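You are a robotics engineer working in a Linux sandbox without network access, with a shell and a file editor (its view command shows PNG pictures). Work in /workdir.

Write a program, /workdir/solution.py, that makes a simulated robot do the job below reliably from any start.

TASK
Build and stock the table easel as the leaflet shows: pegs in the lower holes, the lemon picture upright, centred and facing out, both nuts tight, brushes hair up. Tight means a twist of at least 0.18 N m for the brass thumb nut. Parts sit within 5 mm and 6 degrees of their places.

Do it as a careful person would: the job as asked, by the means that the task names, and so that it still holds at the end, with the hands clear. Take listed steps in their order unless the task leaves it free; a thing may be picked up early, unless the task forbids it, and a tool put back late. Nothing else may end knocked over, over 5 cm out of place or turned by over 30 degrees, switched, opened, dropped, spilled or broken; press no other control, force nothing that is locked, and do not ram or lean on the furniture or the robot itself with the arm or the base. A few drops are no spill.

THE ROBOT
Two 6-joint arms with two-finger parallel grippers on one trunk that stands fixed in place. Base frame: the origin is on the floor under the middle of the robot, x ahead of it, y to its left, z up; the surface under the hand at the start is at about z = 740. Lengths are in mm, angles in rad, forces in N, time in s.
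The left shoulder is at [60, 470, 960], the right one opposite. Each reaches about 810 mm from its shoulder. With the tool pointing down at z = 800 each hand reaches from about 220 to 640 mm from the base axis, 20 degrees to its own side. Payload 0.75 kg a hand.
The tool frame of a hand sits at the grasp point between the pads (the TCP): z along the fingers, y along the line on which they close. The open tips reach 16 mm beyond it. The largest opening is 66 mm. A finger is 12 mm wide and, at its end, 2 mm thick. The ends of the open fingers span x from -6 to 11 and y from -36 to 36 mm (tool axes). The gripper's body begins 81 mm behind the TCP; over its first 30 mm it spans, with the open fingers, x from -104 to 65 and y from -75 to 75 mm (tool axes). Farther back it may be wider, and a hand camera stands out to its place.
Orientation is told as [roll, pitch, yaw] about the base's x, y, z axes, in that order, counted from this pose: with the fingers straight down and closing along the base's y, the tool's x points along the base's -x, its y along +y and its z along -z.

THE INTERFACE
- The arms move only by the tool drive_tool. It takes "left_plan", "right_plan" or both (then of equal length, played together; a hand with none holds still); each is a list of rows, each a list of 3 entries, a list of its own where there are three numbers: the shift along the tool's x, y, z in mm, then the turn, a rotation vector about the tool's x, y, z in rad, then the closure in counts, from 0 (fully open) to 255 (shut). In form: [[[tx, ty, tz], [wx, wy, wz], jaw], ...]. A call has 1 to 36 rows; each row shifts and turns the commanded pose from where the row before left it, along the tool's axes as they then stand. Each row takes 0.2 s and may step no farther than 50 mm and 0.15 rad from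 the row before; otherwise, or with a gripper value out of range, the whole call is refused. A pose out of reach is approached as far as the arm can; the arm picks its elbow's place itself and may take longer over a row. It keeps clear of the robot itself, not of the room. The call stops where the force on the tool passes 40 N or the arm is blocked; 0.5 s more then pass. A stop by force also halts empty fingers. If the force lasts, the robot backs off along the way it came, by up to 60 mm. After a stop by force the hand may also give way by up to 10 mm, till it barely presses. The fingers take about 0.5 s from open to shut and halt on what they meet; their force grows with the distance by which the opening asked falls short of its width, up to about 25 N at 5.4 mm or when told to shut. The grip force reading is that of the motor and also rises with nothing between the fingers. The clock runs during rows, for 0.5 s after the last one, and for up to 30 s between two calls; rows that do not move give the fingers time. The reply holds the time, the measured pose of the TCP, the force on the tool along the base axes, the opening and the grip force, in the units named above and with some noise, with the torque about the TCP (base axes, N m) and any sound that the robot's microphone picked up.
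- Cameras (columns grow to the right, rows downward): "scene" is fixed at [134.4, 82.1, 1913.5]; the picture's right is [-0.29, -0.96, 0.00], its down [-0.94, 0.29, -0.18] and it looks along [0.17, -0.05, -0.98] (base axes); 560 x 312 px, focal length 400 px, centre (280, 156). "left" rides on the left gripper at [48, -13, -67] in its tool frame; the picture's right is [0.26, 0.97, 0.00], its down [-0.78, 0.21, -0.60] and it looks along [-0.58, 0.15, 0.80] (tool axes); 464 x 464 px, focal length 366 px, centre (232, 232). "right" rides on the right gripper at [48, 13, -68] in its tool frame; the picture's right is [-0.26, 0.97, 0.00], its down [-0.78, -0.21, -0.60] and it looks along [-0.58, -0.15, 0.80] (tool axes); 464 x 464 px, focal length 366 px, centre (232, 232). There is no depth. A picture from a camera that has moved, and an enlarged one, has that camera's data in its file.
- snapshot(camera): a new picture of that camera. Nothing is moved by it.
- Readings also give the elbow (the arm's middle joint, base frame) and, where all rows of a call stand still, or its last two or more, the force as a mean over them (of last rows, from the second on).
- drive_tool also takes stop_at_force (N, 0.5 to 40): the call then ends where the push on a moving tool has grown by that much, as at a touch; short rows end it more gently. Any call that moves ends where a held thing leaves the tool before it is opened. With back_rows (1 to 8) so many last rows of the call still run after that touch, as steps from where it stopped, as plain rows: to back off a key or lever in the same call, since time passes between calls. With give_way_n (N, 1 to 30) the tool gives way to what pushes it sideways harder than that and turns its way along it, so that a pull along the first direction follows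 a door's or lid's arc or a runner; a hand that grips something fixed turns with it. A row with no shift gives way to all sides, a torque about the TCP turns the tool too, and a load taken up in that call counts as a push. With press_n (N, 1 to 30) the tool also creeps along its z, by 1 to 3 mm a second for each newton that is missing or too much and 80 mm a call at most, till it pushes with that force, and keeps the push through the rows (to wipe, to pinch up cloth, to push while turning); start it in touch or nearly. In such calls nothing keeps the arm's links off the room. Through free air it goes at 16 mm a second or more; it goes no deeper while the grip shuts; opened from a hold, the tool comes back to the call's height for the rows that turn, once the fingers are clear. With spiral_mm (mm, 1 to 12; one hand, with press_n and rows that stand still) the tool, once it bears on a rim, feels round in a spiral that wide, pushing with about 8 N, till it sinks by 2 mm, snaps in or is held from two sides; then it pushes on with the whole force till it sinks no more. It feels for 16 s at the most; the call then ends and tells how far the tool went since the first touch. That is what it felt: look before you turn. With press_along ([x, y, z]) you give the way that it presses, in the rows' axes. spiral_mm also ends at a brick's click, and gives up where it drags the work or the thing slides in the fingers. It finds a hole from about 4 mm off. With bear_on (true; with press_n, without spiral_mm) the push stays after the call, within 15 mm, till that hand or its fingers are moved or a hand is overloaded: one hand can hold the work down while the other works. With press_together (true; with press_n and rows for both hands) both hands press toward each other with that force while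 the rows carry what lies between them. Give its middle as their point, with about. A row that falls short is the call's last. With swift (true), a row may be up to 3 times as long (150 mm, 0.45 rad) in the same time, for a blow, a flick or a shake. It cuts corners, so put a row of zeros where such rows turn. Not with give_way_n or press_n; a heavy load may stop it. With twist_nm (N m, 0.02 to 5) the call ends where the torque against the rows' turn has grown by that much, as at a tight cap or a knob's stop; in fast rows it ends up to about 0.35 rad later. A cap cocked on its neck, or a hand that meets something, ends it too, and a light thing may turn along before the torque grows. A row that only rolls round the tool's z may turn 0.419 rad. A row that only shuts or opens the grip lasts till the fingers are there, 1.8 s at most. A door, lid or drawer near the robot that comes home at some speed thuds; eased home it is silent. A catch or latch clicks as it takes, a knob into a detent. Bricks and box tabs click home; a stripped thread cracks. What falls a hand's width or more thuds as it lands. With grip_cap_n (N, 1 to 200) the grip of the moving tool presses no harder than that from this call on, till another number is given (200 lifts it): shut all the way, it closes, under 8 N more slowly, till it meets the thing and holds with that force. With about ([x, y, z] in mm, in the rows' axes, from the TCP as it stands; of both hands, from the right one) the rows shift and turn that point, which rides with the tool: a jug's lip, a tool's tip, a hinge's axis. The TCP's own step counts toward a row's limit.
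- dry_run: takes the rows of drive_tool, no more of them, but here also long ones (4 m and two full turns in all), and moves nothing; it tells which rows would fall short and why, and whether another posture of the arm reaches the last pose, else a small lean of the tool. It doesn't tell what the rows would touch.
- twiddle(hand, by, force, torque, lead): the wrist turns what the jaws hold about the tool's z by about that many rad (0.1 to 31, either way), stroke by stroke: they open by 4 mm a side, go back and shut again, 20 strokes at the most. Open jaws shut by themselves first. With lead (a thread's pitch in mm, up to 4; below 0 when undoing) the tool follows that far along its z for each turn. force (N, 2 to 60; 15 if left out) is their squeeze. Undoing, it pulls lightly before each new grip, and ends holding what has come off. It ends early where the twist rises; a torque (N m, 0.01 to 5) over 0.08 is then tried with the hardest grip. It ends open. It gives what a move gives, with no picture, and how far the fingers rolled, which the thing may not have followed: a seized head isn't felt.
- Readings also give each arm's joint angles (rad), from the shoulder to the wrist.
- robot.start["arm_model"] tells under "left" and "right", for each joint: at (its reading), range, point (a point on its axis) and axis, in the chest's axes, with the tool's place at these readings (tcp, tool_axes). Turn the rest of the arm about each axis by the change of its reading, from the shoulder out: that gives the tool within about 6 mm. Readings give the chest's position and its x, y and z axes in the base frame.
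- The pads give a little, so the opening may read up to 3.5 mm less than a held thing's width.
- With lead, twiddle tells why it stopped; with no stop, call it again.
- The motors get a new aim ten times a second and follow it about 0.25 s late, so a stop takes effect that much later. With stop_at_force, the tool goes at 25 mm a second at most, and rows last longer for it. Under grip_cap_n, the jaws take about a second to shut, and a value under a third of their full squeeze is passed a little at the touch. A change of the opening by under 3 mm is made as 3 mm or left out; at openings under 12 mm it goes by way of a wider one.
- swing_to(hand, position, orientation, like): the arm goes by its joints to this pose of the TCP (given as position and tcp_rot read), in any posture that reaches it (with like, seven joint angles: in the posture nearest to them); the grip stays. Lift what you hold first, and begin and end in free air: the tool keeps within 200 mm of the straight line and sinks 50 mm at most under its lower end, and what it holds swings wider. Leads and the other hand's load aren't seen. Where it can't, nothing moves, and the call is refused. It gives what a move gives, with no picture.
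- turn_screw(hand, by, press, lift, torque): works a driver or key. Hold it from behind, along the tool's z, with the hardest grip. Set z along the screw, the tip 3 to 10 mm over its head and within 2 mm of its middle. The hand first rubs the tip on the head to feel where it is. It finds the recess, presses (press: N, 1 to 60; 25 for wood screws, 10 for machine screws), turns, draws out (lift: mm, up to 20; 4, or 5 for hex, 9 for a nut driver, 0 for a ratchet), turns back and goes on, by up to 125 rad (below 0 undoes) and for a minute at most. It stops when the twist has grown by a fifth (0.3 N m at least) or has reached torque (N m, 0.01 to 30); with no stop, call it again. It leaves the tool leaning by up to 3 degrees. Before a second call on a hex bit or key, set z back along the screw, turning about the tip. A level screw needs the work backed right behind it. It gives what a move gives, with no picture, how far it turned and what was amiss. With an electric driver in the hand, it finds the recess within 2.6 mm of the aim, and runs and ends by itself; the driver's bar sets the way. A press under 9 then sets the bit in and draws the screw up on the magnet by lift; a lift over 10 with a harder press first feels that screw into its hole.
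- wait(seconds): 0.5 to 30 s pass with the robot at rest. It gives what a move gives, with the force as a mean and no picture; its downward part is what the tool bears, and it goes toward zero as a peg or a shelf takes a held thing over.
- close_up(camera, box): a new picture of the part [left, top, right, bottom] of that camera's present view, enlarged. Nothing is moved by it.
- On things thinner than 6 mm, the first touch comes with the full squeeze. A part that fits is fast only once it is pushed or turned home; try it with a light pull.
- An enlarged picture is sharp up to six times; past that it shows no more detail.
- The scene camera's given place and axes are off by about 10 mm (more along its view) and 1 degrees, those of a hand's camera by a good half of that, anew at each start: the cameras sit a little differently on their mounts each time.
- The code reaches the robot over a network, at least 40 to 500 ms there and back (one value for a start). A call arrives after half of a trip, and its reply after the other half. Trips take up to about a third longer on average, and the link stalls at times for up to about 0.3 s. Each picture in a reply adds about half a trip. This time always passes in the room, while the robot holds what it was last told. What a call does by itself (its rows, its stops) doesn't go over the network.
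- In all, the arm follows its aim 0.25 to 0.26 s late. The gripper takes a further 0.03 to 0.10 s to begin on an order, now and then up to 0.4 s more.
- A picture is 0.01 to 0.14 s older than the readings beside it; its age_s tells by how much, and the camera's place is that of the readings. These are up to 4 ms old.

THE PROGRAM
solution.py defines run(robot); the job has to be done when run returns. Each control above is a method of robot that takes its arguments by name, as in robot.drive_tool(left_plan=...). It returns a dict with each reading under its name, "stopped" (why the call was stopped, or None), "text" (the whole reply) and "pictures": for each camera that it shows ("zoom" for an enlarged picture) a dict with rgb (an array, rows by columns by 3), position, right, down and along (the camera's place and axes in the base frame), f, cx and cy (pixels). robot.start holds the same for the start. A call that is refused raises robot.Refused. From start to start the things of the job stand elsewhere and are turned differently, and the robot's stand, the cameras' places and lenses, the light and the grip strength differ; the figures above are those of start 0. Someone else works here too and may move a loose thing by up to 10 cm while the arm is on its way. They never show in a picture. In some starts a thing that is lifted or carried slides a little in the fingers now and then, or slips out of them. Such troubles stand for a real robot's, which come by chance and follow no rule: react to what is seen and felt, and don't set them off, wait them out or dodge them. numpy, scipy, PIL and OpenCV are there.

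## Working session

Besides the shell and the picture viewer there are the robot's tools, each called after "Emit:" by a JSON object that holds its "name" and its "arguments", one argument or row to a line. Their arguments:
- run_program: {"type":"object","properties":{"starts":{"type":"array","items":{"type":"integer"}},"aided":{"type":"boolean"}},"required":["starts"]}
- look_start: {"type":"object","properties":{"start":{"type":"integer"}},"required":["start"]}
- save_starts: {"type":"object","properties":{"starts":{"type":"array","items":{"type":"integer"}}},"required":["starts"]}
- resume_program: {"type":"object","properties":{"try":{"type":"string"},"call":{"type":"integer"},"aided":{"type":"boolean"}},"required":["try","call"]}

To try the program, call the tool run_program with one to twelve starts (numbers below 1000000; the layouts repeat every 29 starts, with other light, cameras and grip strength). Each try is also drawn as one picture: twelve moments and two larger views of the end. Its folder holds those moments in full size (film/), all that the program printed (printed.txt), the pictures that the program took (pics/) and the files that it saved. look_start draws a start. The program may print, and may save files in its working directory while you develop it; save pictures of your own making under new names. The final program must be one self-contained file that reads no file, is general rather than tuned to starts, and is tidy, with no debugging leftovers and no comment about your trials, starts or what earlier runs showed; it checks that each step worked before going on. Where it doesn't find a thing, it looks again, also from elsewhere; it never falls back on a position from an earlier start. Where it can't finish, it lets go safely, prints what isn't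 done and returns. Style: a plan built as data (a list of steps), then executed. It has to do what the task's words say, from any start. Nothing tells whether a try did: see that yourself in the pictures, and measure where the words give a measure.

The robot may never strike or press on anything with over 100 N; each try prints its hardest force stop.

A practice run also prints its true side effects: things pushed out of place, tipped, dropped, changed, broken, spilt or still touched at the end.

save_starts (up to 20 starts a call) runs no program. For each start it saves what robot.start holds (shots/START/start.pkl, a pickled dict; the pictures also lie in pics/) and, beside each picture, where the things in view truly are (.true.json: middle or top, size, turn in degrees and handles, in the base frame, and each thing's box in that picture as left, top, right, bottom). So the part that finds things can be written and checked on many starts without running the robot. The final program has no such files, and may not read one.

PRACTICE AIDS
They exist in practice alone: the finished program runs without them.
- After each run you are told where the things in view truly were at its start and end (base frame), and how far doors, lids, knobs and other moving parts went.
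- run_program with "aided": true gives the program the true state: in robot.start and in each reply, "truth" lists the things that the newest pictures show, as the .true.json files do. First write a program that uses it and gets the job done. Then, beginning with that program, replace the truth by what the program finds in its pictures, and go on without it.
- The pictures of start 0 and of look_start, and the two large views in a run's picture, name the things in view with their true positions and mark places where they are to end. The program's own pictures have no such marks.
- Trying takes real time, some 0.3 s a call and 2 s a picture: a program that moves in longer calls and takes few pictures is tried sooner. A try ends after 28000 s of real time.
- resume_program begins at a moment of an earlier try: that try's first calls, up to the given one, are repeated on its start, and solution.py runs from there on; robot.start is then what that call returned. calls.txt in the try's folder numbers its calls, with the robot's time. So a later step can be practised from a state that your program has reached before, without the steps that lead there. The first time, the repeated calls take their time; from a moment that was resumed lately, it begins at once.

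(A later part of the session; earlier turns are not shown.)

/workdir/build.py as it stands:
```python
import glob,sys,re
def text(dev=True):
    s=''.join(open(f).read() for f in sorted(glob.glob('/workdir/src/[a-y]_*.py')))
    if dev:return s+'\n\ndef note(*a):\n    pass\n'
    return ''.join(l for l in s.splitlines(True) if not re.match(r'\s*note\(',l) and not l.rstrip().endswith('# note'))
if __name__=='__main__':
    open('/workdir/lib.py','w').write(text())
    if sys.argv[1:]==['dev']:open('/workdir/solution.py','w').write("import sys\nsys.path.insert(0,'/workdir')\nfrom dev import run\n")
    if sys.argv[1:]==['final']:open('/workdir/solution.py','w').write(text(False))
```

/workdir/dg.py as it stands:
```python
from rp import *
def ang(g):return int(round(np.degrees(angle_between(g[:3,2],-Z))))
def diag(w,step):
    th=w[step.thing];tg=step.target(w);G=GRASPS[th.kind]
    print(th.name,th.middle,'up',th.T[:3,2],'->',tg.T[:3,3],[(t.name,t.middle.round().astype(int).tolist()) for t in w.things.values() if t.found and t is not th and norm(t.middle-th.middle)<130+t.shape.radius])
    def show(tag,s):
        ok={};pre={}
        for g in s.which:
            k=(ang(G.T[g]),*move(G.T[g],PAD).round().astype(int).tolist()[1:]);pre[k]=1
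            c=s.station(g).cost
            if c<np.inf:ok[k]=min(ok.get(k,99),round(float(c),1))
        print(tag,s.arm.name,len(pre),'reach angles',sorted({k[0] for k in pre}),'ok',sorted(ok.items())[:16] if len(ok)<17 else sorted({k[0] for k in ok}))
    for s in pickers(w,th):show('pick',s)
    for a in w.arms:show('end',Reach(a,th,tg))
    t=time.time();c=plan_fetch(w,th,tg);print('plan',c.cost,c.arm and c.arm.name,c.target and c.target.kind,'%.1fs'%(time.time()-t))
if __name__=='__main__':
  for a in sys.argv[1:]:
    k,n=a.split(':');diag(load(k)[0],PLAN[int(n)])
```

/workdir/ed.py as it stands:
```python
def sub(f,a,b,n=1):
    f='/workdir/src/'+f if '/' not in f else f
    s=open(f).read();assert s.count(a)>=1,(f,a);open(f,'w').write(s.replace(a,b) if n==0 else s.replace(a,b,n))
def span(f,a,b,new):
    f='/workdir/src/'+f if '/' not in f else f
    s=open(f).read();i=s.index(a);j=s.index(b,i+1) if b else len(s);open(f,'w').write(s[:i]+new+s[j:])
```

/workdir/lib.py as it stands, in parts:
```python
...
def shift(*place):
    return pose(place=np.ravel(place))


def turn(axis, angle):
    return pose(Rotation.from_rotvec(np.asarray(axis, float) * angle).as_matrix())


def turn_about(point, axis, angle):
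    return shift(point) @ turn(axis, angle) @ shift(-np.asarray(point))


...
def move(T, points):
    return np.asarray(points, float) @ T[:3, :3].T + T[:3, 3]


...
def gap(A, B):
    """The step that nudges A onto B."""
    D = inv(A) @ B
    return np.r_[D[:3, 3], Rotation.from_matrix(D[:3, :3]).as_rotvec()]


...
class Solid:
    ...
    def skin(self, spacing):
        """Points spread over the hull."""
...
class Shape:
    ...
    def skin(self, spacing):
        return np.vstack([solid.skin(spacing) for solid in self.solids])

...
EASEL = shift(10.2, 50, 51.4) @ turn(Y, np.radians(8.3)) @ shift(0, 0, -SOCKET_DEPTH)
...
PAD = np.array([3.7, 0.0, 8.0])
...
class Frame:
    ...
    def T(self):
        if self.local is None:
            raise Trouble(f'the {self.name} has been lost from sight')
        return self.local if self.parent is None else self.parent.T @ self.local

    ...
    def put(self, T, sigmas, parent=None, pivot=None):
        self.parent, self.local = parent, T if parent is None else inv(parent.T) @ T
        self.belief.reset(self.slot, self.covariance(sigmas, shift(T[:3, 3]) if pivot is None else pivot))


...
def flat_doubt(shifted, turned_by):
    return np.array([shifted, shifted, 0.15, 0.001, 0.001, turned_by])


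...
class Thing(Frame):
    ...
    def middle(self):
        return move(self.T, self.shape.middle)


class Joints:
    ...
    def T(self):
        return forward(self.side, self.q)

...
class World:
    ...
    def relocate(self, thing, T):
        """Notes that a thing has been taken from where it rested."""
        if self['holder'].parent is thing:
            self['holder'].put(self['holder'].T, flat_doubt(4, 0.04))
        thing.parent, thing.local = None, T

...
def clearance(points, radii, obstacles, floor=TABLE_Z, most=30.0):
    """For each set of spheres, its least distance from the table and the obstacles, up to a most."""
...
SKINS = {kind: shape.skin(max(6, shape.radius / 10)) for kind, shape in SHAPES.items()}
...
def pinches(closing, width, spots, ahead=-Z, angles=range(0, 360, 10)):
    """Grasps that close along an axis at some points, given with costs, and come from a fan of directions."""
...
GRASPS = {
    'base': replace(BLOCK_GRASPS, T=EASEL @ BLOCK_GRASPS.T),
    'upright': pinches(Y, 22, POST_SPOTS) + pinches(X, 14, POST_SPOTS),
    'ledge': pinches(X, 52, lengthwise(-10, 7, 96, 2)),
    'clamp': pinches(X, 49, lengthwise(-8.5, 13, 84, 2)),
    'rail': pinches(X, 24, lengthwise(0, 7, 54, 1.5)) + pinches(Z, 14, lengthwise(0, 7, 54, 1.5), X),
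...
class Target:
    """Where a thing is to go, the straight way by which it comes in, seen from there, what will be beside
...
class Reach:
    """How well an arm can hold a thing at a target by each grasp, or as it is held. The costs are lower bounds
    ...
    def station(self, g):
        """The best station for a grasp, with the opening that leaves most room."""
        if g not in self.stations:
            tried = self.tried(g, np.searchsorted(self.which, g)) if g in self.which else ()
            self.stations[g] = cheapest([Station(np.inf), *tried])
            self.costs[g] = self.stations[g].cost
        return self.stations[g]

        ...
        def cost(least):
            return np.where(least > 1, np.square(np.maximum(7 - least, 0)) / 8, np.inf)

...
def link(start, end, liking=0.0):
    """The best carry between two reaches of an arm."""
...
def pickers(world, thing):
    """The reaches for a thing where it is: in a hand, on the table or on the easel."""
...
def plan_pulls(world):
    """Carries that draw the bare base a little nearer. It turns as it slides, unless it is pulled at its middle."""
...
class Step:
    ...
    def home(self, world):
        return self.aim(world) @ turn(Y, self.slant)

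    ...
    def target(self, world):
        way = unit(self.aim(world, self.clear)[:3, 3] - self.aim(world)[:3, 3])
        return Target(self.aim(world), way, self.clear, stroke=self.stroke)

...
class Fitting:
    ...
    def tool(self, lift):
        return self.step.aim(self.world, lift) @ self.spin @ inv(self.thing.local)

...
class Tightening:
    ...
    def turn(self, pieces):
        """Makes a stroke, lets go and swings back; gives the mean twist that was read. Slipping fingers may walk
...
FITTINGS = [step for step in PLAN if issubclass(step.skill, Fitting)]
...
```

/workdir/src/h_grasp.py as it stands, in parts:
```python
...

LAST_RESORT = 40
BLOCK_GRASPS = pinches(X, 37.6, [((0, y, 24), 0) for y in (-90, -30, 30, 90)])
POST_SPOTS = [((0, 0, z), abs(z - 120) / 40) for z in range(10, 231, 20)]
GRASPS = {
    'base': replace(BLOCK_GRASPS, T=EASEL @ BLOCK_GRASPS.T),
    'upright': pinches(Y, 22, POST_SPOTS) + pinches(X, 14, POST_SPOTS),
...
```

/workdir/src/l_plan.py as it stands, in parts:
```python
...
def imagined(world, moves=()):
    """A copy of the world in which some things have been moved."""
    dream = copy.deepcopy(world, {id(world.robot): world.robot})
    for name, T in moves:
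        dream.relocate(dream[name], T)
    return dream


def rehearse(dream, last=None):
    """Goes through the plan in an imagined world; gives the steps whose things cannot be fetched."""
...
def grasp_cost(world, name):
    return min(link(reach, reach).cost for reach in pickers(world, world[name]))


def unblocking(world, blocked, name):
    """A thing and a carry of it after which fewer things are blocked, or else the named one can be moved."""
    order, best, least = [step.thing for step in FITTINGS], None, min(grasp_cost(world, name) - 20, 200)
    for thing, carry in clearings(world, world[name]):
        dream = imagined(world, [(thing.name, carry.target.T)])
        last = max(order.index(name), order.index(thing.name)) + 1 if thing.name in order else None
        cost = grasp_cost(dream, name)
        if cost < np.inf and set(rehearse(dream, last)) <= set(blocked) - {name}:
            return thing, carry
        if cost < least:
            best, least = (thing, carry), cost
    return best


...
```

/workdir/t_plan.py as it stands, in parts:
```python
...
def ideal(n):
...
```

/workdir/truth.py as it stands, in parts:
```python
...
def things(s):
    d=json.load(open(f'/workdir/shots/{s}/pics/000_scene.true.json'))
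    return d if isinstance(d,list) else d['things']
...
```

```bash
cd /workdir; pkill -f mock.py; sed -i 's/if cost < np.inf and set(rehearse(dream, last))/if set(rehearse(dream, last))/' src/l_plan.py; python3 - <<'E'
from ed import *
sub('l_plan.py','''        cost = grasp_cost(dream, name)
        if set(rehearse(dream, last)) <= set(blocked) - {name}:
''','''        cost = grasp_cost(dream, name)
        if set(rehearse(dream, last)) <= set(blocked) - {name}:
''')
E
python3 build.py; cat > t_m.py <<'E'
from dg import *
import t_plan,t_j,time
lib.note=lambda *a:None
w=t_plan.ideal(15)
base=w['base'];spots=np.rint(GRASPS['base'].T[:, 1] @ np.r_[PAD, 1])
print([(t.name,t.middle.round().astype(int).tolist()) if t.found else t.name for t in w.things.values() ])
for y in np.unique(spots):
    pivot=-10-160**2/(y+10);goal=base.T@turn_about((0,pivot,0),Z,35/(y-pivot));skin=move(goal,SKINS['base'])
    print(y,gap(base.T,goal),{t.name:round(float(c),1) for t in w.things.values() if t.found and t is not base and (c:=clearance(skin[None],np.zeros(len(skin)),[(t.shape,t.T)],0)[0])<20},
      [round(float(link(*(Reach(arm, base, Target(T, Z, 0.0, kind='table'), spots == y) for T in (base.T, goal))).cost),1) for arm in w.arms])
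E
OMP_NUM_THREADS=1 timeout 300 python3 t_m.py; (OMP_NUM_THREADS=1 timeout 900 python3 mock.py 16 > v/m1.txt 2>&1 &) ; ls shots/15 runs | head -80
```

```text
[('base', [614, 50, 769]), ('leaflet', [809, 330, 873]), ('canvas', [683, -279, 811]), ('holder', [683, -279, 752]), ('rack', [569, -315, 752]), ('ledge', [565, 524, 750]), ('upright 1', [492, 274, 747]), ('upright 2', [525, 321, 747]), ('rail', [569, 379, 747]), ('clamp', [489, -184, 750]), ('cup', [397, -487, 768]), ('yellow pot', [413, 21, 760]), ('green pot', [497, -285, 760]), ('red brush', [569, -375, 819]), ('blue brush', [569, -335, 819]), ('nut 1', [447, -100, 748]), ('nut 2', [480, -400, 748]), ('peg 1', [672, -414, 763]), 'peg 2']
-40.0 [-33.41   0.66   0.     0.     0.    -0.04] {} [inf, inf]
20.0 [-34.2   -0.68   0.     0.     0.     0.04] {} [inf, inf]
80.0 [-27.48  -1.29   0.     0.     0.     0.09] {} [inf, inf]
140.0 [-19.68  -1.08   0.     0.     0.     0.11] {} [inf, inf]
runs:
002_start1
003_start1
004_start0
005_start0
006_start0
006_start1
006_start4
007_start0
007_start1
007_start4
008_start0
008_start1
008_start4
009_start0
010_start1
011_start1
012_start1
013_start11
013_start12
013_start14
013_start15
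013_start16
013_start2
013_start3
013_start9
014_start3
015_start11
015_start16
015_start2
015_start9
016_start12
016_start4
016_start5
017_start4
018_start4
019_start4
020_start4
021_start4
022_start4
023_start12
023_start4
024_start4
025_start4
026_start4
027_start4
028_start4
029_start4
030_start4
031_start4
032_start4
033_start4
034_start4
035_start4
036_start0
036_start11
036_start12
036_start13
036_start17
036_start19
036_start2
036_start3
036_start5
036_start7
036_start8
036_start9
037_start18
037_start20
037_start21
037_start22
037_start23
037_start24
037_start25
037_start26
037_start27
037_start28
037_start46
037_start48
038_start46
```

Emit:
{"name": "look_start", "arguments": {
  "start": 15
}}

```text
time: 0.0
left_position: [337.6, 105.5, 1007.3]
left_tcp_rot: [0.018, 0.012, -0.003]
left_force: [-0.5, -0.6, -0.3]
left_wrist_torque: [0.01, 0.0, 0.01]
left_grip_width: 66.1
left_grip_force: 0.0
left_joint angles: [0.92, 0.365, 0.0, 1.244, 0.0, 1.553, 0.916]
left_elbow: [159.0, 340.1, 1219.1]
right_position: [276.9, -761.5, 1068.4]
right_tcp_rot: [0.021, 0.017, -0.003]
right_force: [-0.5, -0.6, -0.1]
right_wrist_torque: [0.02, 0.03, 0.05]
right_grip_width: 66.1
right_grip_force: 0.2
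right_joint angles: [-0.93, 0.031, 0.0, 1.504, -0.002, 1.632, -0.929]
right_elbow: [101.0, -524.9, 1257.9]
chest position: [-0.1, 0.1, 960.0]
chest axes: [[1.0, 0.0, 0.0], [0.0, 1.0, 0.0], [0.0, 0.0, 1.0]]
pictures: runs/039_start15/pics/000_scene.png, runs/039_start15/pics/000_right.png, runs/039_start15/pics/000_left.png
```

View /workdir/runs/039_start15/pics/000_scene.png

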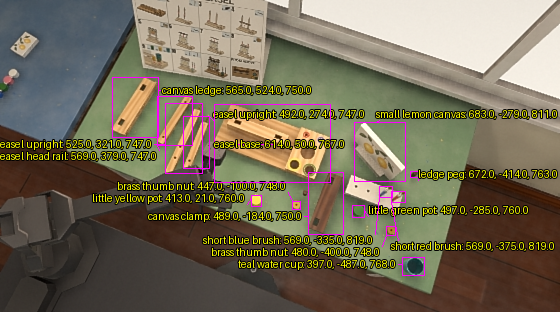

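```bash
cd /workdir; cat > t_m.py <<'E'
from dg import *
import t_plan,t_j,time
lib.note=lambda *a:None
w=t_plan.ideal(15)
t_j.show(w,w['base'])
for s in pickers(w,w['base']):
    print(s.arm.name,[(ang(s.grasps.T[g]),move(s.grasps.T[g],PAD).round().tolist(),s.grasps.T[g][:3,2].round(1).tolist(),round(float(s.costs[g]),1),round(float(s.station(g).cost),1)) for g in s.which])
E
OMP_NUM_THREADS=1 timeout 300 python3 t_m.py; sed -n '/^def base_shape/,/^def /p' src/b_shapes.py; grep -n "EASEL\b\|^WELLS\|^POSTS\|PLATE_Z" src/b_shapes.py
```

```text
base [614.    50.   768.96] [('leaflet', [809, 330, 873]), ('upright 1', [492, 274, 747])]
left []
right []
def base_shape():
    def disc(well, radius):
        return lathe([(TRAY_Z, radius), (TRAY_Z + 0.1, radius)], WELLS[well])

    radii = {'yellow': 15.65, 'green': 15.65, 'teal': 23.65, 'red': 5.45, 'blue': 5.45}
    sockets = [move(EASEL, box((-7.4, 7.4), (y - 11.4, y + 11.4), (0, SOCKET_DEPTH))) for y in POSTS.values()]
    wells = [lathe([(PLATE_Z + 1, radii[name]), (TRAY_Z, radii[name])], at) for name, at in WELLS.items()]
    rings = [Solid(disc(name, radii[name] + 5.6), name, [disc(name, radii[name] + 0.8)]) for name in WELLS if name != 'teal']
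    return Shape([Solid(box((-75, 75), (-175, 175), (3.8, PLATE_Z - 0.3)), 'wood'),
                  Solid(move(EASEL, box((-18.8, 18.8), (-100, 100), (-10, SOCKET_DEPTH))), 'wood', sockets),
                  Solid(box((-74, 74), (-174, -76.1), (PLATE_Z - 0.5, TRAY_Z)), 'wood', wells)] + rings)


def upright_shape():
110:PLATE_Z, TRAY_Z, SOCKET_DEPTH = 18.0, 38.0, 32.5
111:EASEL = shift(10.2, 50, 51.4) @ turn(Y, np.radians(8.3)) @ shift(0, 0, -SOCKET_DEPTH)
112:POSTS = {'upright 1': -70.0, 'upright 2': 70.0}
113:WELLS = {'yellow': (-52, -100), 'green': (-52, -150), 'teal': (1, -125), 'red': (55, -100), 'blue': (55, -150)}
122:    sockets = [move(EASEL, box((-7.4, 7.4), (y - 11.4, y + 11.4), (0, SOCKET_DEPTH))) for y in POSTS.values()]
123:    wells = [lathe([(PLATE_Z + 1, radii[name]), (TRAY_Z, radii[name])], at) for name, at in WELLS.items()]
125:    return Shape([Solid(box((-75, 75), (-175, 175), (3.8, PLATE_Z - 0.3)), 'wood'),
126:                  Solid(move(EASEL, box((-18.8, 18.8), (-100, 100), (-10, SOCKET_DEPTH))), 'wood', sockets),
127:                  Solid(box((-74, 74), (-174, -76.1), (PLATE_Z - 0.5, TRAY_Z)), 'wood', wells)] + rings)
```

```bash
cd /workdir; cat src/a_geometry.py | sed -n 1,167p; grep -n "PAD\b" src/*.py | head -5; cat v/m1.txt
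```

```text
"""Builds and stocks the table easel with two arms.

Every thing has a solid model. One Kalman filter holds the poses of the things and of the cameras together
with the errors of the joints, and is fed by fitting the models' edges to pictures. Grasps and paths are
chosen against these models, and the steps of PLAN are then carried out and checked one after the other.
Lengths are in mm, angles in rad; poses are 4 x 4 matrices.
"""
import copy
import itertools
from dataclasses import dataclass, replace

import cv2
import numpy as np
from scipy.ndimage import gaussian_filter1d
from scipy.sparse.csgraph import dijkstra
from scipy.spatial import ConvexHull
from scipy.spatial.transform import Rotation

# ---------------------------------------------------------------- poses

X, Y, Z = np.eye(3)
DOWN = np.diag([-1.0, 1.0, -1.0])
TABLE_Z = 740.0


class Trouble(Exception):
    """A step did not go as it should."""


class Stopped(Trouble):
    """The robot ended a move early."""


def norm(v):
    return np.linalg.norm(v, axis=-1)


def unit(v):
    return np.asarray(v, float) / norm(v)[..., None]


def pose(rot=np.eye(3), place=(0, 0, 0)):
    T = np.eye(4)
    T[:3, :3], T[:3, 3] = rot, place
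    return T


def shift(*place):
    return pose(place=np.ravel(place))


def turn(axis, angle):
    return pose(Rotation.from_rotvec(np.asarray(axis, float) * angle).as_matrix())


def turn_about(point, axis, angle):
    return shift(point) @ turn(axis, angle) @ shift(-np.asarray(point))


def inv(T):
    return pose(T[:3, :3].T, -T[:3, :3].T @ T[:3, 3])


def move(T, points):
    return np.asarray(points, float) @ T[:3, :3].T + T[:3, 3]


def nudge(T, step):
    """T after a shift and a turn along its own axes."""
    return T @ pose(Rotation.from_rotvec(step[3:]).as_matrix(), step[:3])


def gap(A, B):
    """The step that nudges A onto B."""
    D = inv(A) @ B
    return np.r_[D[:3, 3], Rotation.from_matrix(D[:3, :3]).as_rotvec()]


def between(A, B, spacing=8.0):
    """Poses on the straight way from A to B, both included."""
    step = gap(A, B)
    count = int(max(norm(step[:3]), 150 * norm(step[3:])) / spacing) + 2
    return np.array([nudge(A, step * s) for s in np.linspace(0, 1, count)])


def adjoint(T):
    R = T[:3, :3]
    return np.block([[R, np.cross(T[:3, 3], R.T).T], [np.zeros((3, 3)), R]])


def angle_between(a, b):
    return np.arctan2(norm(np.cross(a, b)), np.sum(a * b, -1))


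def swing(a, b):
    """The least turn that takes direction a to direction b."""
    axis = np.cross(a, b)
    if norm(axis) < 1e-9:
        axis = np.cross(a, X if abs(unit(a)[0]) < 0.9 else Y)
    return turn(unit(axis), angle_between(a, b))


def heading(v):
    return np.arctan2(v[1], v[0])


# ---------------------------------------------------------------- kinematics

SIDES = {'left': 1.0, 'right': -1.0}
UPPER_ARM, FOREARM, HAND = np.array([59.55, 0.0, 300.0]), 300.0, 199.8
JOINT_LOW = np.array([-1.5, -1.3, 0.42, -2.95, 0.22, -2.95])
JOINT_HIGH = np.array([1.9, 1.21, 2.85, 2.95, 1.85, 2.95])


def shoulder(side):
    return np.array([60.0, 470.0 * side, 960.0])


def hinge(axis, angle):
    """Stacked turns about the y (1) or z (2) axis."""
    i, j = (axis + 1) % 3, (axis + 2) % 3
    T = np.broadcast_to(np.eye(4), np.shape(angle) + (4, 4)).copy()
    T[..., i, i] = T[..., j, j] = np.cos(angle)
    T[..., j, i] = np.sin(angle)
    T[..., i, j] = -T[..., j, i]
    return T


def chain(side, q):
    """The frames of the six joints and of the tool, for one posture or a stack of them."""
    frames = [shift(shoulder(side)) @ hinge(2, -side * q[..., 0])]
    frames.append(frames[-1] @ hinge(1, q[..., 1]))
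    frames.append(frames[-1] @ shift(UPPER_ARM) @ hinge(1, q[..., 2]))
    frames.append(frames[-1] @ shift(0, 0, FOREARM) @ hinge(2, -side * q[..., 3]))
    frames.append(frames[-1] @ hinge(1, q[..., 4]))
    frames.append(frames[-1] @ hinge(2, -side * q[..., 5]))
    return frames + [frames[-1] @ shift(0, 0, HAND)]


def forward(side, q):
    return chain(side, q)[-1]


def screws(side, q):
    """The tool's twist in the base frame for each joint's turn."""
    frames = chain(side, q)[:6]
    axes = np.array([F[:3, 1] if j in (1, 2, 4) else -side * F[:3, 2] for j, F in enumerate(frames)])
    return np.c_[np.cross([F[:3, 3] for F in frames], axes), axes].T


def inverse(side, T):
    """Joint angles for a tool pose or a stack of them; NaN where it is out of reach."""
    wrist = T[..., :3, 3] - HAND * T[..., :3, 2] - shoulder(side)
    waist = np.arctan2(wrist[..., 1], wrist[..., 0])
    length, crook = norm(UPPER_ARM), np.arctan2(UPPER_ARM[0], UPPER_ARM[2])
    cosine = (norm(wrist) ** 2 - length ** 2 - FOREARM ** 2) / (2 * length * FOREARM)
    bend = np.arccos(np.where(np.abs(cosine) < 1, cosine, np.nan))
    lift = np.arctan2(norm(wrist[..., :2]), wrist[..., 2])
    lift = lift - np.arctan2(FOREARM * np.sin(bend), length + FOREARM * cosine)
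    M = hinge(1, -lift - bend) @ hinge(2, -waist) @ T
    return np.stack([-side * waist, lift - crook, bend + crook, -side * np.arctan2(M[..., 1, 2], M[..., 0, 2]),
                     np.arccos(np.clip(M[..., 2, 2], -1, 1)), -side * np.arctan2(M[..., 2, 1], -M[..., 2, 0])], -1)


def slack(q):
    """How far a posture is from the nearest bound of the joints; below 0 when beyond it."""
    return np.nan_to_num(np.minimum(q - JOINT_LOW, JOINT_HIGH - q).min(-1), nan=-1.0)
src/b_shapes.py:183:PAD = np.array([3.7, 0.0, 8.0])
src/h_grasp.py:22:        tools.append(pose(axes, point - axes @ PAD))
src/h_grasp.py:290:    base, carries, spots = world['base'], [], np.rint(GRASPS['base'].T[:, 1] @ np.r_[PAD, 1])
src/i_skills.py:21:    step, pad = gap(arm.T, thing.T @ grasp) * (1, 0, 1, 0, 1, 0), arm.T @ shift(PAD)
src/i_skills.py:48:    note('take', thing.name, arm.name, carry.cost, 'lean', pick.lean, 'open', pick.opening, 'pad', move(grasp, PAD), 'along', grasp[:3, 2], carry.target.kind)
```

```bash
cd /workdir; cat src/e_arm.py
```

```text
# ---------------------------------------------------------------- driving an arm

def joint_reading(reply, name):
    return np.delete(np.array(reply[name + '_joint angles'], float), 2)


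def told_pose(shot):
    u, _, v = np.linalg.svd(np.array([shot['right'], shot['down'], shot['along']]).T)
    return pose(u @ v, shot['position'])


def hand_spheres(side):
    """Points with radii that cover a gripper and, apart from it, one finger."""
    def cover(pieces):
        skins = [Solid(points).skin(spacing) for points, spacing, _ in pieces]
        return np.vstack([np.c_[skin, np.full(len(skin), piece[2])] for skin, piece in zip(skins, pieces)])
    return (cover([(piece, 16, 4) for piece in hand_pieces(side)]),
            cover([(FINGER_TIP, 5, 0), (FINGER_ROOT, 11, 1.5)]))


class Arm:
    """An arm with its gripper and camera. It offsets each command by the joints' sag and friction."""
    PARKED = np.array([-0.9, -0.5, 1.7, 0.0, 1.5, 0.0])
    MASSES = ((1, 0.8, (20, 0, 200)), (2, 0.7, (0, 0, 160)), (5, 0.9, (0, 0, 90)))
    SOFTNESS = np.array([0, 2.75, 2.55, 9, 4.5, 0]) / 1000
    FRICTION = np.array([4, 12, 6.5, 4, 4, 5]) / 1000
    GRAIN = np.array([0.1] * 3 + [np.radians(0.01)] * 3)  # the robot rounds each row to this

    def __init__(self, world, name):
        self.world, self.name, self.side = world, name, SIDES[name]
        start = world.robot.start
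        self.joints = Joints(world.belief, self.side, joint_reading(start, name))
        self.camera = Frame(world.belief, name)
        self.camera.put(told_pose(start['pictures'][name]), doubt(5, 0.008), self.joints)
        self.hand, self.finger = hand_spheres(self.side)
        self.width, self.jaw, self.load = start[name + '_grip_width'], 0, None
        self.way, self.turned_at, self.learned, self.trust = np.ones(6, int), None, np.zeros((2, 6)), 0
        self.sent, self.aim, self.views, self.wrench = None, None, 0, None

    @property
    def q(self):
        return self.joints.q

    @property
    def T(self):
        return self.joints.T

    def placed(self, q=None, opening=None):
        """Its links and fingers as placed shapes."""
        frames, opening = chain(self.side, self.q if q is None else q), opening or self.width
        return ([(UPPER_LINK, frames[1]), (LOWER_LINK, frames[2]), (HANDS[self.side], frames[6])]
                + [(FINGERS[sign], frames[6] @ shift(0, sign * opening / 2, 0)) for sign in (1, -1)])

    def spheres(self, postures, opening):
        """Centres, for each posture, and radii of spheres that cover the arm."""
        frames, finger = chain(self.side, postures), self.finger + (0, opening / 2, 0, 0)
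        links = [(6, np.vstack([self.hand, finger, finger * (1, -1, 1, 1)])),
                 (2, np.array([(0, 0, z, 46.0) for z in range(0, 301, 30)])),
                 (1, np.array([(0, 0, z, 55.0) for z in range(180, 301, 40)]))]
        centres = [points[:, :3] @ frames[k][:, :3, :3].transpose(0, 2, 1) + frames[k][:, None, :3, 3]
                   for k, points in links]
        return np.concatenate(centres, 1), np.concatenate([points[:, 3] for _, points in links])

    def sag(self, q):
        frames, S, torque = chain(self.side, q), screws(self.side, q), np.zeros(6)
        for k, mass, centre in self.MASSES:
            torque[:k + 1] += 9.8e-3 * mass * (S[:3].T + np.cross(S[3:].T, move(frames[k], centre)))[:k + 1, 2]
        return self.SOFTNESS * torque

    def lag(self, q):
        """How far a command has to lie beyond joints that have come to rest."""
        return self.sag(q) + self.learned[(self.way + 1) // 2, range(6)]

    def excess(self):
        return self.sent - self.joints.reading - self.joints.errors[2] - self.lag(self.q)

    def learn(self):
        """Corrects the lag by where the last free move ended, as far as the readings and pictures tell."""
        used = (self.way + 1) // 2, range(6)
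        self.learned[used], self.trust = np.clip(self.learned[used] + self.trust * self.excess(), -0.016, 0.016), 0

    def anchor(self):
        """Makes the commanded pose known by naming it."""
        q = self.joints.reading + self.sag(self.q)
        T = forward(self.side, q)
        try:
            self.world.call('swing_to', hand=self.name, position=T[:3, 3].tolist(), like=np.insert(q, 2, 0).tolist(),
                            orientation=Rotation.from_matrix(T[:3, :3] @ DOWN).as_euler('xyz').tolist())
        except self.world.robot.Refused:
            pass
        self.sent, self.aim, self.trust = q, T, 0

    def send(self, commands, **options):
        rows, longer = [], 3 if options.get('swift') else 1
        for T in forward(self.side, np.array(commands)):
            step = gap(self.aim, T)
            parts = int(max(norm(step[:3]) / 49, norm(step[3:]) / 0.148) / longer) + 1
            for here in [nudge(self.aim, step * (k + 1) / parts) for k in range(parts)]:
                row = np.rint(gap(self.aim, here) / self.GRAIN) * self.GRAIN
                self.aim = nudge(self.aim, row)
                rows.append([row[:3].tolist(), row[3:].tolist(), self.jaw])
        self.sent = commands[-1]
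        for k in range(0, len(rows), 36):
            stopped = self.world.call('drive_tool', **{self.name + '_plan': rows[k:k + 36]}, **options)['stopped']
            if stopped:
                self.anchor()
                raise Stopped(f'the {self.name} arm was {stopped}')

    def commands(self, path, pace):
        """Those that lead through the postures of a path by at most pace mm a row."""
        tools, turns = forward(self.side, path), np.abs(np.diff(path, axis=0))
        strides = np.maximum(norm(np.diff(tools[:, :3, 3], axis=0)), 260 * norm(turns))
        run = np.r_[0, np.cumsum(strides + 1e-6)]
        for count in itertools.count(1):
            ramp = np.minimum(np.minimum(np.arange(count) + 1, count - np.arange(count)), max(1, min(pace / 8, 4)))
            if run[-1] * ramp.max() / ramp.sum() <= pace:
                break
        stops = np.r_[0, np.cumsum(ramp)] / ramp.sum() * run[-1]
        postures = np.array([np.interp(stops, run, column) for column in path.T]).T
        commands = []
        for k, q in enumerate(postures):
            ahead = postures[k:] - q
            change = ahead[(np.abs(ahead) > 0.0015).argmax(0), range(6)]
            way = np.where(change != 0, np.sign(change), self.way).astype(int)
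            self.way, self.turned_at = way, np.where(way != self.way, q, self.turned_at)
            commands.append(q - self.joints.errors[:2].sum(0) + self.lag(q) + self.FRICTION * self.way)
        return commands + commands[-1:]

    def follow(self, *legs, pace=35.0, touching=False, **options):
        """Moves through the postures of some legs, at one pace or at one for each leg."""
        self.learn()
        commands, start, self.turned_at, paces = [], self.q, self.q, np.resize(pace, len(legs))
        for leg, pace in zip(legs, paces):
            path = np.vstack([start, leg])
            commands, start = commands + self.commands(path, pace), path[-1]
        commands += commands[-1:] * int(pace < 15) + [commands[-1] - self.FRICTION * self.way]
        self.send(commands, swift=bool(paces.max() > 40), **options)
        if np.abs(self.excess()).max() > 0.09:
            self.anchor()
            raise Trouble(f'the {self.name} arm did not get where it was sent')
        self.trust = (0.25 if pace > 25 else 0.45) * (self.way * (start - self.turned_at) > 0.005) * (not touching)

    def straight(self, start, T):
        path = inverse(self.side, between(start, T))
        if slack(path).min() < -0.09 or np.abs(np.diff(np.vstack([self.q, path]), axis=0)).max() > 0.5:
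            raise Trouble(f'the {self.name} arm cannot go straight there')
        return path

    def go(self, T, pace=12.0, touching=False):
        """Takes the tool to a pose in a straight line."""
        self.follow(self.straight(self.T, T)[1:], pace=pace, touching=touching)

    def run_up(self, T, back):
        """Comes to a pose from a little way back, so that all joints have taken up their slack for going on."""
        path = self.straight(shift(back) @ T, T)
        run = path[-1] - path[0]
        way = np.where(np.abs(run) > 0.0005, np.sign(run), self.way)
        run = way * np.maximum(way * run, 0.008)
        self.follow([path[-1] - run], [path[-1] - run / 4], path[-1:], pace=5)

    def off_by(self, T):
        step = gap(self.T, T)
        return max(norm(step[:3]), 80 * norm(step[3:]))

    def settle(self, T, back, within=1.3):
        """Goes to a pose and tries again, from a little way back, until the readings agree."""
        if self.off_by(T) > 7:
            self.go(T)
        for _ in range(3):
            if self.off_by(T) > within:
                self.run_up(T, back)

    def open(self, width):
        self.jaw = int(round(255 * (1 - np.clip(width, 0, WIDEST) / WIDEST)))
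        self.send([self.sent])

    def shut(self, force):
        self.learn()
        self.jaw = 255
        self.send([self.sent] * 2, grip_cap_n=force)
```

```bash
cd /workdir; cat > t_m.py <<'E'
from dg import *
import t_plan,t_j,time
lib.note=lambda *a:None
w=t_plan.ideal(15)
for tilt in (.2,.3,.4,.5):
  for z in (20,):
    G=pinches(X, 37.6, [((0, y, z), 0) for y in (-90, -30, 30, 90)])
    G.T=np.array([turn_about(move(T,PAD),Y,-tilt)@T for T in G.T]);G.width[:]=37.6*np.cos(tilt)+(32.5-z+8+18.8*np.tan(tilt))*np.sin(tilt)
    GRASPS['base']=replace(G,T=EASEL@G.T)
    lo=Reach.lift_off_table
    def f(s):
        k=s.target.kind;s.target=replace(s.target,kind='x');r=lo(s);s.target=replace(s.target,kind=k);return r
    Reach.lift_off_table=f
    print(tilt,G.width[0],[(c.arm.name,round(float(c.cost),1),gap(w['base'].T,c.target.T)[[0,5]].round(2).tolist(),c.pick.tool[:3,2].round(2).tolist(),c.pick.opening) for c in plan_pulls(w)])
    Reach.lift_off_table=lo
E
OMP_NUM_THREADS=1 timeout 300 python3 t_m.py;  cat v/m1.txt
```

```text
0.2 41.68034322960852 [('left', 1.4, [-19.68, 0.11], [0.05, -0.5, -0.86], np.float64(66.0))]
0.3 43.697420341034864 [('left', 0.7, [-19.68, 0.11], [0.13, -0.5, -0.86], np.float64(66.0)), ('left', 1.8, [-27.48, 0.09], [0.12, -0.64, -0.76], np.float64(66.0))]
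0.4 45.71026595818646 [('left', 1.8, [-19.68, 0.11], [0.25, -0.17, -0.95], np.float64(63.71026595818646)), ('left', 3.2, [-27.48, 0.09], [0.19, -0.64, -0.74], np.float64(63.71026595818646)), ('left', 6.6, [-34.2, 0.04], [0.19, -0.64, -0.74], np.float64(63.71026595818646))]
0.5 47.7492615386267 [('left', 3.9, [-19.68, 0.11], [0.35, 0.0, -0.94], np.float64(59.7492615386267)), ('left', 6.1, [-27.48, 0.09], [0.34, -0.17, -0.92], np.float64(59.7492615386267))]
16|[480.59 200.66]|room L2>PULLl0.1[-33.41   0.66   0.     0.     0.    -0.04]L4> 171s|upr L1|upr L2|peg L4|peg L2|led L10|can R8/0.35^L0|can l2|cla L1|rai L3|nut L1|nut L2.0|nut R5>L1|nut L2.0|peg l7|peg l23|can l22|gre L1|yel R3|cup L1|red R1|blu R0|peg |peg |end |cpu|216|rows|7354|635|410
```

```bash
cd /workdir; python3 - <<'E'
from ed import *
sub('h_grasp.py','''LAST_RESORT = 40
BLOCK_GRASPS = pinches(X, 37.6, [((0, y, 24), 0) for y in (-90, -30, 30, 90)])
''','''def block_grasps(tilt):
    """Grasps across the block on the base, by a hand that is tilted to reach farther."""
    grasps = pinches(X, 37.6 + 20 * tilt, [((0, y, 0), 3 * tilt) for y in (-90, -30, 30, 90)])
    return replace(grasps, T=EASEL @ shift(0, 0, 24 - 12 * tilt) @ turn(Y, -tilt) @ grasps.T)


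LAST_RESORT = 40
''')
sub('h_grasp.py',"'base': replace(BLOCK_GRASPS, T=EASEL @ BLOCK_GRASPS.T),","'base': block_grasps(0) + block_grasps(0.33),")
E
python3 build.py; (OMP_NUM_THREADS=1 timeout 900 python3 mock.py 28 > v/m2.txt 2>&1 &) ; OMP_NUM_THREADS=1 timeout 570 python3 mock.py 15; head -12 v/mock15.log; cat v/m2.txt
```

```text
c0 p0 blocked [ledge rail nut 1]
c0 p0 take base left 1.80 lean 0 open 62.20 pad (8.40 140.00 39.07) along (0.16 -0.50 -0.85) table
c0 p0 hover True - (0.00 0.00 0.00 0.00 0.00 0.00)
c0 p0 near True - (0.00 0.00 0.00 0.00 0.00 0.00)
c0 p0 at (0.00 -0.00 -0.00 0.00 0.00 0.00)
c0 p0 shut 43.20 44.20 (0.00 -0.00 -0.00 0.00 0.00 0.00)
c0 p0 pulled (-0.00 0.00 0.00 -0.00 -0.00 -0.00) (0.00 0.00 0.00)
c0 p0 base at (0.00 0.00 0.00 0.00 0.00 0.00)
c0 p0 blocked [rail nut 1]
c0 p0 take rail left 2.13 lean 0 open 52.00 pad (-0.00 -27.00 10.00) along (0.00 0.00 -1.00) table
c0 p0 hover True - (0.00 0.00 0.00 0.00 0.00 0.00)
c0 p0 near True - (0.00 0.00 0.00 0.00 0.00 0.00)
28|[517.21  -3.38]|room R45> 54s|upr L2|upr L1|peg R1|peg R3|led L10^R4|can R6/0.25|can l27|cla L6>L2|rai L7|nut R1|nut R1.4|nut L1|nut L1.7|peg r28|peg l32|can l22|gre R24^L5|yel R1|cup R0|red R0|blu R0|peg |peg |end |cpu|104|rows|7968|666|418
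```

```bash
cd /workdir; cat v/mock15.log | cut -c1-150| head -50; cat > t_k.py <<'E'
from dg import *
import t_plan
for dx,yaw in ((-19.7,.11),(-27.5,.09),(-40,.2),(-47,.2),(-34,.04)):
    w=t_plan.ideal(15);b=w['base'];b.local=shift(dx,0,0)@b.local@turn(Z,yaw)
    for t in w.things.values():
        if t.name not in('base','leaflet'):t.local=shift(300,-2000,740);t.parent=None
    out=[]
    for step in FITTINGS:
        th=w[step.thing];tg=step.target(w);r=[Reach(a,th,tg) for a in w.arms]
        c=min([(round(float(s.station(g).cost+s.grasps.cost[g]),1),s.arm.name[0],ang(s.grasps.T[g]),int(move(s.grasps.T[g],PAD)[1]),len(s.which)) for s in r for g in s.which],default=None)
        out.append(f'{step.thing[:3]} {c}' if step.thing in('ledge','rail','clamp','canvas','nut 1') else f'{step.thing[:3]} {c and c[0]}')
        w.relocate(th,step.home(w))
    print(dx,yaw,*out)
E
OMP_NUM_THREADS=1 timeout 500 python3 t_k.py
```

```text
c0 p0 blocked [ledge rail nut 1]
c0 p0 take base left 1.80 lean 0 open 62.20 pad (8.40 140.00 39.07) along (0.16 -0.50 -0.85) table
c0 p0 hover True - (0.00 0.00 0.00 0.00 0.00 0.00)
c0 p0 near True - (0.00 0.00 0.00 0.00 0.00 0.00)
c0 p0 at (0.00 -0.00 -0.00 0.00 0.00 0.00)
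c0 p0 shut 43.20 44.20 (0.00 -0.00 -0.00 0.00 0.00 0.00)
c0 p0 pulled (-0.00 0.00 0.00 -0.00 -0.00 -0.00) (0.00 0.00 0.00)
c0 p0 base at (0.00 0.00 0.00 0.00 0.00 0.00)
c0 p0 blocked [rail nut 1]
c0 p0 take rail left 2.13 lean 0 open 52.00 pad (-0.00 -27.00 10.00) along (0.00 0.00 -1.00) table
c0 p0 hover True - (0.00 0.00 0.00 0.00 0.00 0.00)
c0 p0 near True - (0.00 0.00 0.00 0.00 0.00 0.00)
c0 p0 at (0.00 0.00 0.00 -0.00 0.00 0.00)
c0 p0 shut 23.00 24.00 (0.00 0.00 0.00 -0.00 0.00 0.00)
c0 p0 held True - 23.00 (0.00 0.00 0.00 0.00 0.00 -0.00)
c0 p0 down (0.00 -0.00 1.50 -0.00 -0.00 0.00)
c0 p0 left True - (0.00 0.00 0.00 0.00 0.00 0.00)
c0 p0 blocked [nut 1]
c0 p0 twins upright 1 (5.20 1.20 5.41 1.20)
c0 p0 twins peg 1 (2.51 50.00 1.87 1.45)
c0 p0 twins nut 1 (50.00 3.20 50.00 6.35)
c0 p0 STEP upright 1
c0 p0 take upright 1 left 5.20 lean 0 open 40.00 pad (-3.00 0.00 170.00) along (1.00 -0.00 -0.00) fitted
c0 p0 hover True - (0.00 0.00 0.00 0.00 0.00 0.00)
c0 p0 near True - (0.00 0.00 0.00 0.00 0.00 0.00)
c0 p0 at (0.00 0.00 0.00 -0.00 0.00 0.00)
c0 p0 shut 21.00 22.00 (0.00 0.00 0.00 -0.00 0.00 0.00)
c0 p0 held True - 21.00 (0.00 -0.00 0.00 -0.00 0.00 0.00)
c0 p0 views 30 (1.27 1.57 1.61 1.62)
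c0 p0 watch lift 47.5 miss 0.00 (-0.00 -0.00 -0.00 -0.00 -0.00 0.00) [- -] +++
c0 p0   align 1 35.00 0.00
c0 p0 watch lift 35.0 miss 0.00 (-0.00 -0.00 0.00 -0.00 -0.00 -0.00) [- -] ++
c0 p0 push 27.00 27.00 (0.00 0.00 0.00 -0.00 0.00 0.00)
c0 p0 watch lift 27.0 miss 0.00 (-0.00 -0.00 -0.00 -0.00 -0.00 -0.00) [- -] ++
c0 p0 push 13.00 13.00 (0.00 0.00 0.00 -0.00 0.00 0.00)
c0 p0 watch lift 13.0 miss 0.00 (-0.00 -0.00 -0.00 -0.00 -0.00 -0.00) [- -] +++
c0 p0 push -2 -2.00 (0.00 0.00 0.00 -0.00 0.00 0.00)
c0 p0 watch lift -2.0 miss 0.00 (0.00 -0.00 -0.00 -0.00 -0.00 -0.00) [- -] +++
c0 p0 watch lift -2.0 miss 0.00 (0.00 -0.00 -0.00 -0.00 -0.00 -0.00) [- -] +++
c0 p0 astray upright 1 (0.00 -0.00 -2.00) 0.00
c0 p0 STEP upright 2
c0 p0 take upright 2 left 0.99 lean 0 open 50.00 pad (-3.00 -0.00 130.00) along (1.00 -0.00 -0.00) fitted
c0 p0 hover True - (0.00 0.00 0.00 0.00 0.00 0.00)
c0 p0 near True - (0.00 0.00 0.00 0.00 0.00 0.00)
c0 p0 at (0.00 0.00 0.00 -0.00 0.00 0.00)
c0 p0 shut 21.00 22.00 (0.00 0.00 0.00 -0.00 0.00 0.00)
c0 p0 held True - 21.00 (0.00 -0.00 0.00 0.00 0.00 -0.00)
c0 p0 views 30 (1.18 1.76 1.89 1.91)
c0 p0 watch lift 47.5 miss 0.00 (0.00 -0.00 -0.00 -0.00 -0.00 -0.00) [- -] +++
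c0 p0   align 1 35.00 0.00
-19.7 0.11 upr 3.9 upr 0.3 peg 0.4 peg 0.0 led (3.4, 'l', 70, 32, 53) can (3.5, 'l', 70, 75, 298) cla (1.2, 'l', 80, 28, 121) rai (1.0, 'l', 80, -18, 710) nut (1.2, 'l', 66, 0, 11) nut 0.8 gre 1.0 yel 1.6 cup 0.3 red 1.1 blu 0.4
-27.5 0.09 upr 2.3 upr 0.3 peg 0.3 peg 0.0 led (3.3, 'l', 70, 32, 59) can (3.5, 'l', 70, 75, 312) cla (1.2, 'l', 80, 28, 132) rai (1.0, 'l', 80, -18, 746) nut (1.2, 'l', 66, 0, 14) nut 0.8 gre 1.0 yel 1.6 cup 0.3 red 0.8 blu 0.3
-40 0.2 upr 1.0 upr 0.3 peg 0.3 peg 0.1 led (2.8, 'l', 70, 32, 122) can (1.4, 'l', 40, -45, 366) cla (0.8, 'l', 60, 13, 196) rai (0.1, 'l', 60, 0, 948) nut (1.4, 'l', 60, 0, 15) nut 0.9 gre 1.0 yel 1.5 cup 0.2 red 0.8 blu 0.4
-47 0.2 upr 0.8 upr 0.3 peg 0.2 peg 0.1 led (2.8, 'l', 70, 32, 134) can (1.0, 'l', 30, -15, 376) cla (0.8, 'l', 60, 13, 205) rai (0.1, 'l', 60, 0, 988) nut (1.4, 'l', 60, 0, 16) nut 1.0 gre 1.0 yel 1.4 cup 0.2 red 0.7 blu 0.3
-34 0.04 upr 0.9 upr 0.3 peg 0.2 peg 0.0 led (3.5, 'l', 70, 32, 47) can (3.5, 'l', 70, 75, 305) cla (1.2, 'l', 80, 28, 113) rai (1.3, 'l', 80, -36, 708) nut (1.3, 'l', 66, 0, 15) nut 0.8 gre 0.9 yel 1.6 cup 0.3 red 0.5 blu 0.1
```

```bash
cd /workdir; cat > t_m.py <<'E'
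from dg import *
import t_plan,t_j,time
lib.note=lambda *a:None
w=t_plan.ideal(15);w['peg 2'].put(shift(420,-300,740),flat_doubt(.5,.01))
w['base'].local=w['base'].T@shift(-19.68,-1.08,0)@turn(Z,.11)
base=w['base'];spots=np.rint(GRASPS['base'].T[:, 1] @ np.r_[PAD, 1])
for y in np.unique(spots):
    pivot=-10-160**2/(y+10);goal=base.T@turn_about((0,pivot,0),Z,35/(y-pivot));skin=move(goal,SKINS['base'])
    print(y,gap(base.T,goal),{t.name:round(float(c),1) for t in w.things.values() if t.found and t is not base and (c:=clearance(skin[None],np.zeros(len(skin)),[(t.shape,t.T)],0)[0])<20},
      [round(float(link(*(Reach(arm, base, Target(T, Z, 0.0, kind='table'), spots == y) for T in (base.T, goal))).cost),1) for arm in w.arms])
    d=imagined(w,[('base',goal)])
    for step in FITTINGS:
        if step.thing=='nut 1':diag(d,step);break
        d.relocate(d[step.thing],step.home(d))
E
OMP_NUM_THREADS=1 timeout 500 python3 t_m.py | cut -c1-260
```

```text
-40.0 [-33.41   0.66   0.     0.     0.    -0.04] {} [inf, inf]
nut 1 [ 447. -100.  748.] up [0. 0. 1.] -> [ 603.71   28.87 1005.04] [('base', [561, 46, 769]), ('upright 1', [587, 28, 888]), ('yellow pot', [413, 21, 760])]
pick left 14 reach angles [30, 33, 36, 39, 42, 48, 54, 60, 66, 72, 78] ok [((30, 0, 13), 3.6), ((30, 0, 19), 3.1), ((33, 0, 19), 1.9), ((36, 0, 13), 1.5), ((36, 0, 19), 1.3), ((39, 0, 19), 1.0), ((42, 0, 13), 1.2), ((42, 0, 19), 1.1), ((48, 0, 13), 1.2), ((54,
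pick right 22 reach angles [0, 6, 12, 18, 21, 24, 27, 30, 33, 36, 39, 42, 48, 54, 60, 66, 72, 78] ok [0, 6, 12, 18, 21, 24, 27, 30, 33, 36, 39, 42, 48, 54, 60]
end left 9 reach angles [54, 60, 66, 72, 78, 84, 90, 108, 120] ok [((54, 0, 13), 4.3), ((60, 0, 13), 1.4), ((66, 0, 13), 1.6), ((72, 0, 13), 5.6)]
end right 3 reach angles [72, 90, 108] ok [((72, 0, 13), 2.5)]
plan 6.439883048094681 left fitted 0.8s
20.0 [-34.2   -0.68   0.     0.     0.     0.04] {'clamp': 19.9} [2.5, inf]
nut 1 [ 447. -100.  748.] up [0. 0. 1.] -> [ 604.29   30.88 1005.04] [('base', [560, 44, 769]), ('upright 1', [587, 28, 888]), ('yellow pot', [413, 21, 760])]
pick left 14 reach angles [30, 33, 36, 39, 42, 48, 54, 60, 66, 72, 78] ok [((30, 0, 13), 3.6), ((30, 0, 19), 3.1), ((33, 0, 19), 1.9), ((36, 0, 13), 1.5), ((36, 0, 19), 1.3), ((39, 0, 19), 1.0), ((42, 0, 13), 1.2), ((42, 0, 19), 1.1), ((48, 0, 13), 1.2), ((54,
pick right 22 reach angles [0, 6, 12, 18, 21, 24, 27, 30, 33, 36, 39, 42, 48, 54, 60, 66, 72, 78] ok [0, 6, 12, 18, 21, 24, 27, 30, 33, 36, 39, 42, 48, 54, 60]
end left 9 reach angles [54, 60, 66, 72, 78, 84, 90, 108, 120] ok [((54, 0, 13), 3.3), ((60, 0, 13), 1.4), ((66, 0, 13), 1.9), ((72, 0, 13), 3.8)]
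end right 3 reach angles [72, 90, 108] ok [((72, 0, 13), 2.1)]
plan 5.848066241938833 left fitted 2.3s
80.0 [-27.48  -1.29   0.     0.     0.     0.09] {'clamp': 17.7} [1.5, inf]
nut 1 [ 447. -100.  748.] up [0. 0. 1.] -> [ 611.7    33.4  1005.04] [('base', [567, 45, 769]), ('upright 1', [595, 30, 888]), ('yellow pot', [413, 21, 760])]
pick left 14 reach angles [30, 33, 36, 39, 42, 48, 54, 60, 66, 72, 78] ok [((30, 0, 13), 3.6), ((30, 0, 19), 3.1), ((33, 0, 19), 1.9), ((36, 0, 13), 1.5), ((36, 0, 19), 1.3), ((39, 0, 19), 1.0), ((42, 0, 13), 1.2), ((42, 0, 19), 1.1), ((48, 0, 13), 1.2), ((54,
pick right 22 reach angles [0, 6, 12, 18, 21, 24, 27, 30, 33, 36, 39, 42, 48, 54, 60, 66, 72, 78] ok [0, 6, 12, 18, 21, 24, 27, 30, 33, 36, 39, 42, 48, 54, 60]
end left 9 reach angles [54, 60, 66, 72, 78, 84, 90, 108, 120] ok [((54, 0, 13), 5.8), ((60, 0, 13), 1.4), ((66, 0, 13), 1.9)]
end right 2 reach angles [72, 108] ok [((72, 0, 13), 3.1)]
plan 6.4652677072274525 left fitted 0.8s
140.0 [-19.68  -1.08   0.     0.     0.     0.11] {'clamp': 18.2} [0.7, inf]
nut 1 [ 447. -100.  748.] up [0. 0. 1.] -> [ 619.6    35.16 1005.04] [('base', [575, 46, 769]), ('upright 1', [603, 31, 888]), ('yellow pot', [413, 21, 760])]
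pick left 14 reach angles [30, 33, 36, 39, 42, 48, 54, 60, 66, 72, 78] ok [((30, 0, 13), 3.6), ((30, 0, 19), 3.1), ((33, 0, 19), 1.9), ((36, 0, 13), 1.5), ((36, 0, 19), 1.3), ((39, 0, 19), 1.0), ((42, 0, 13), 1.2), ((42, 0, 19), 1.1), ((48, 0, 13), 1.2), ((54,
pick right 22 reach angles [0, 6, 12, 18, 21, 24, 27, 30, 33, 36, 39, 42, 48, 54, 60, 66, 72, 78] ok [0, 6, 12, 18, 21, 24, 27, 30, 33, 36, 39, 42, 48, 54, 60]
end left 8 reach angles [60, 66, 72, 78, 84, 90, 108, 120] ok [((60, 0, 13), 1.6), ((66, 0, 13), 1.6), ((72, 0, 13), 5.8)]
end right 0 reach angles [] ok []
plan 6.631624092824794 left fitted 1.8s
```

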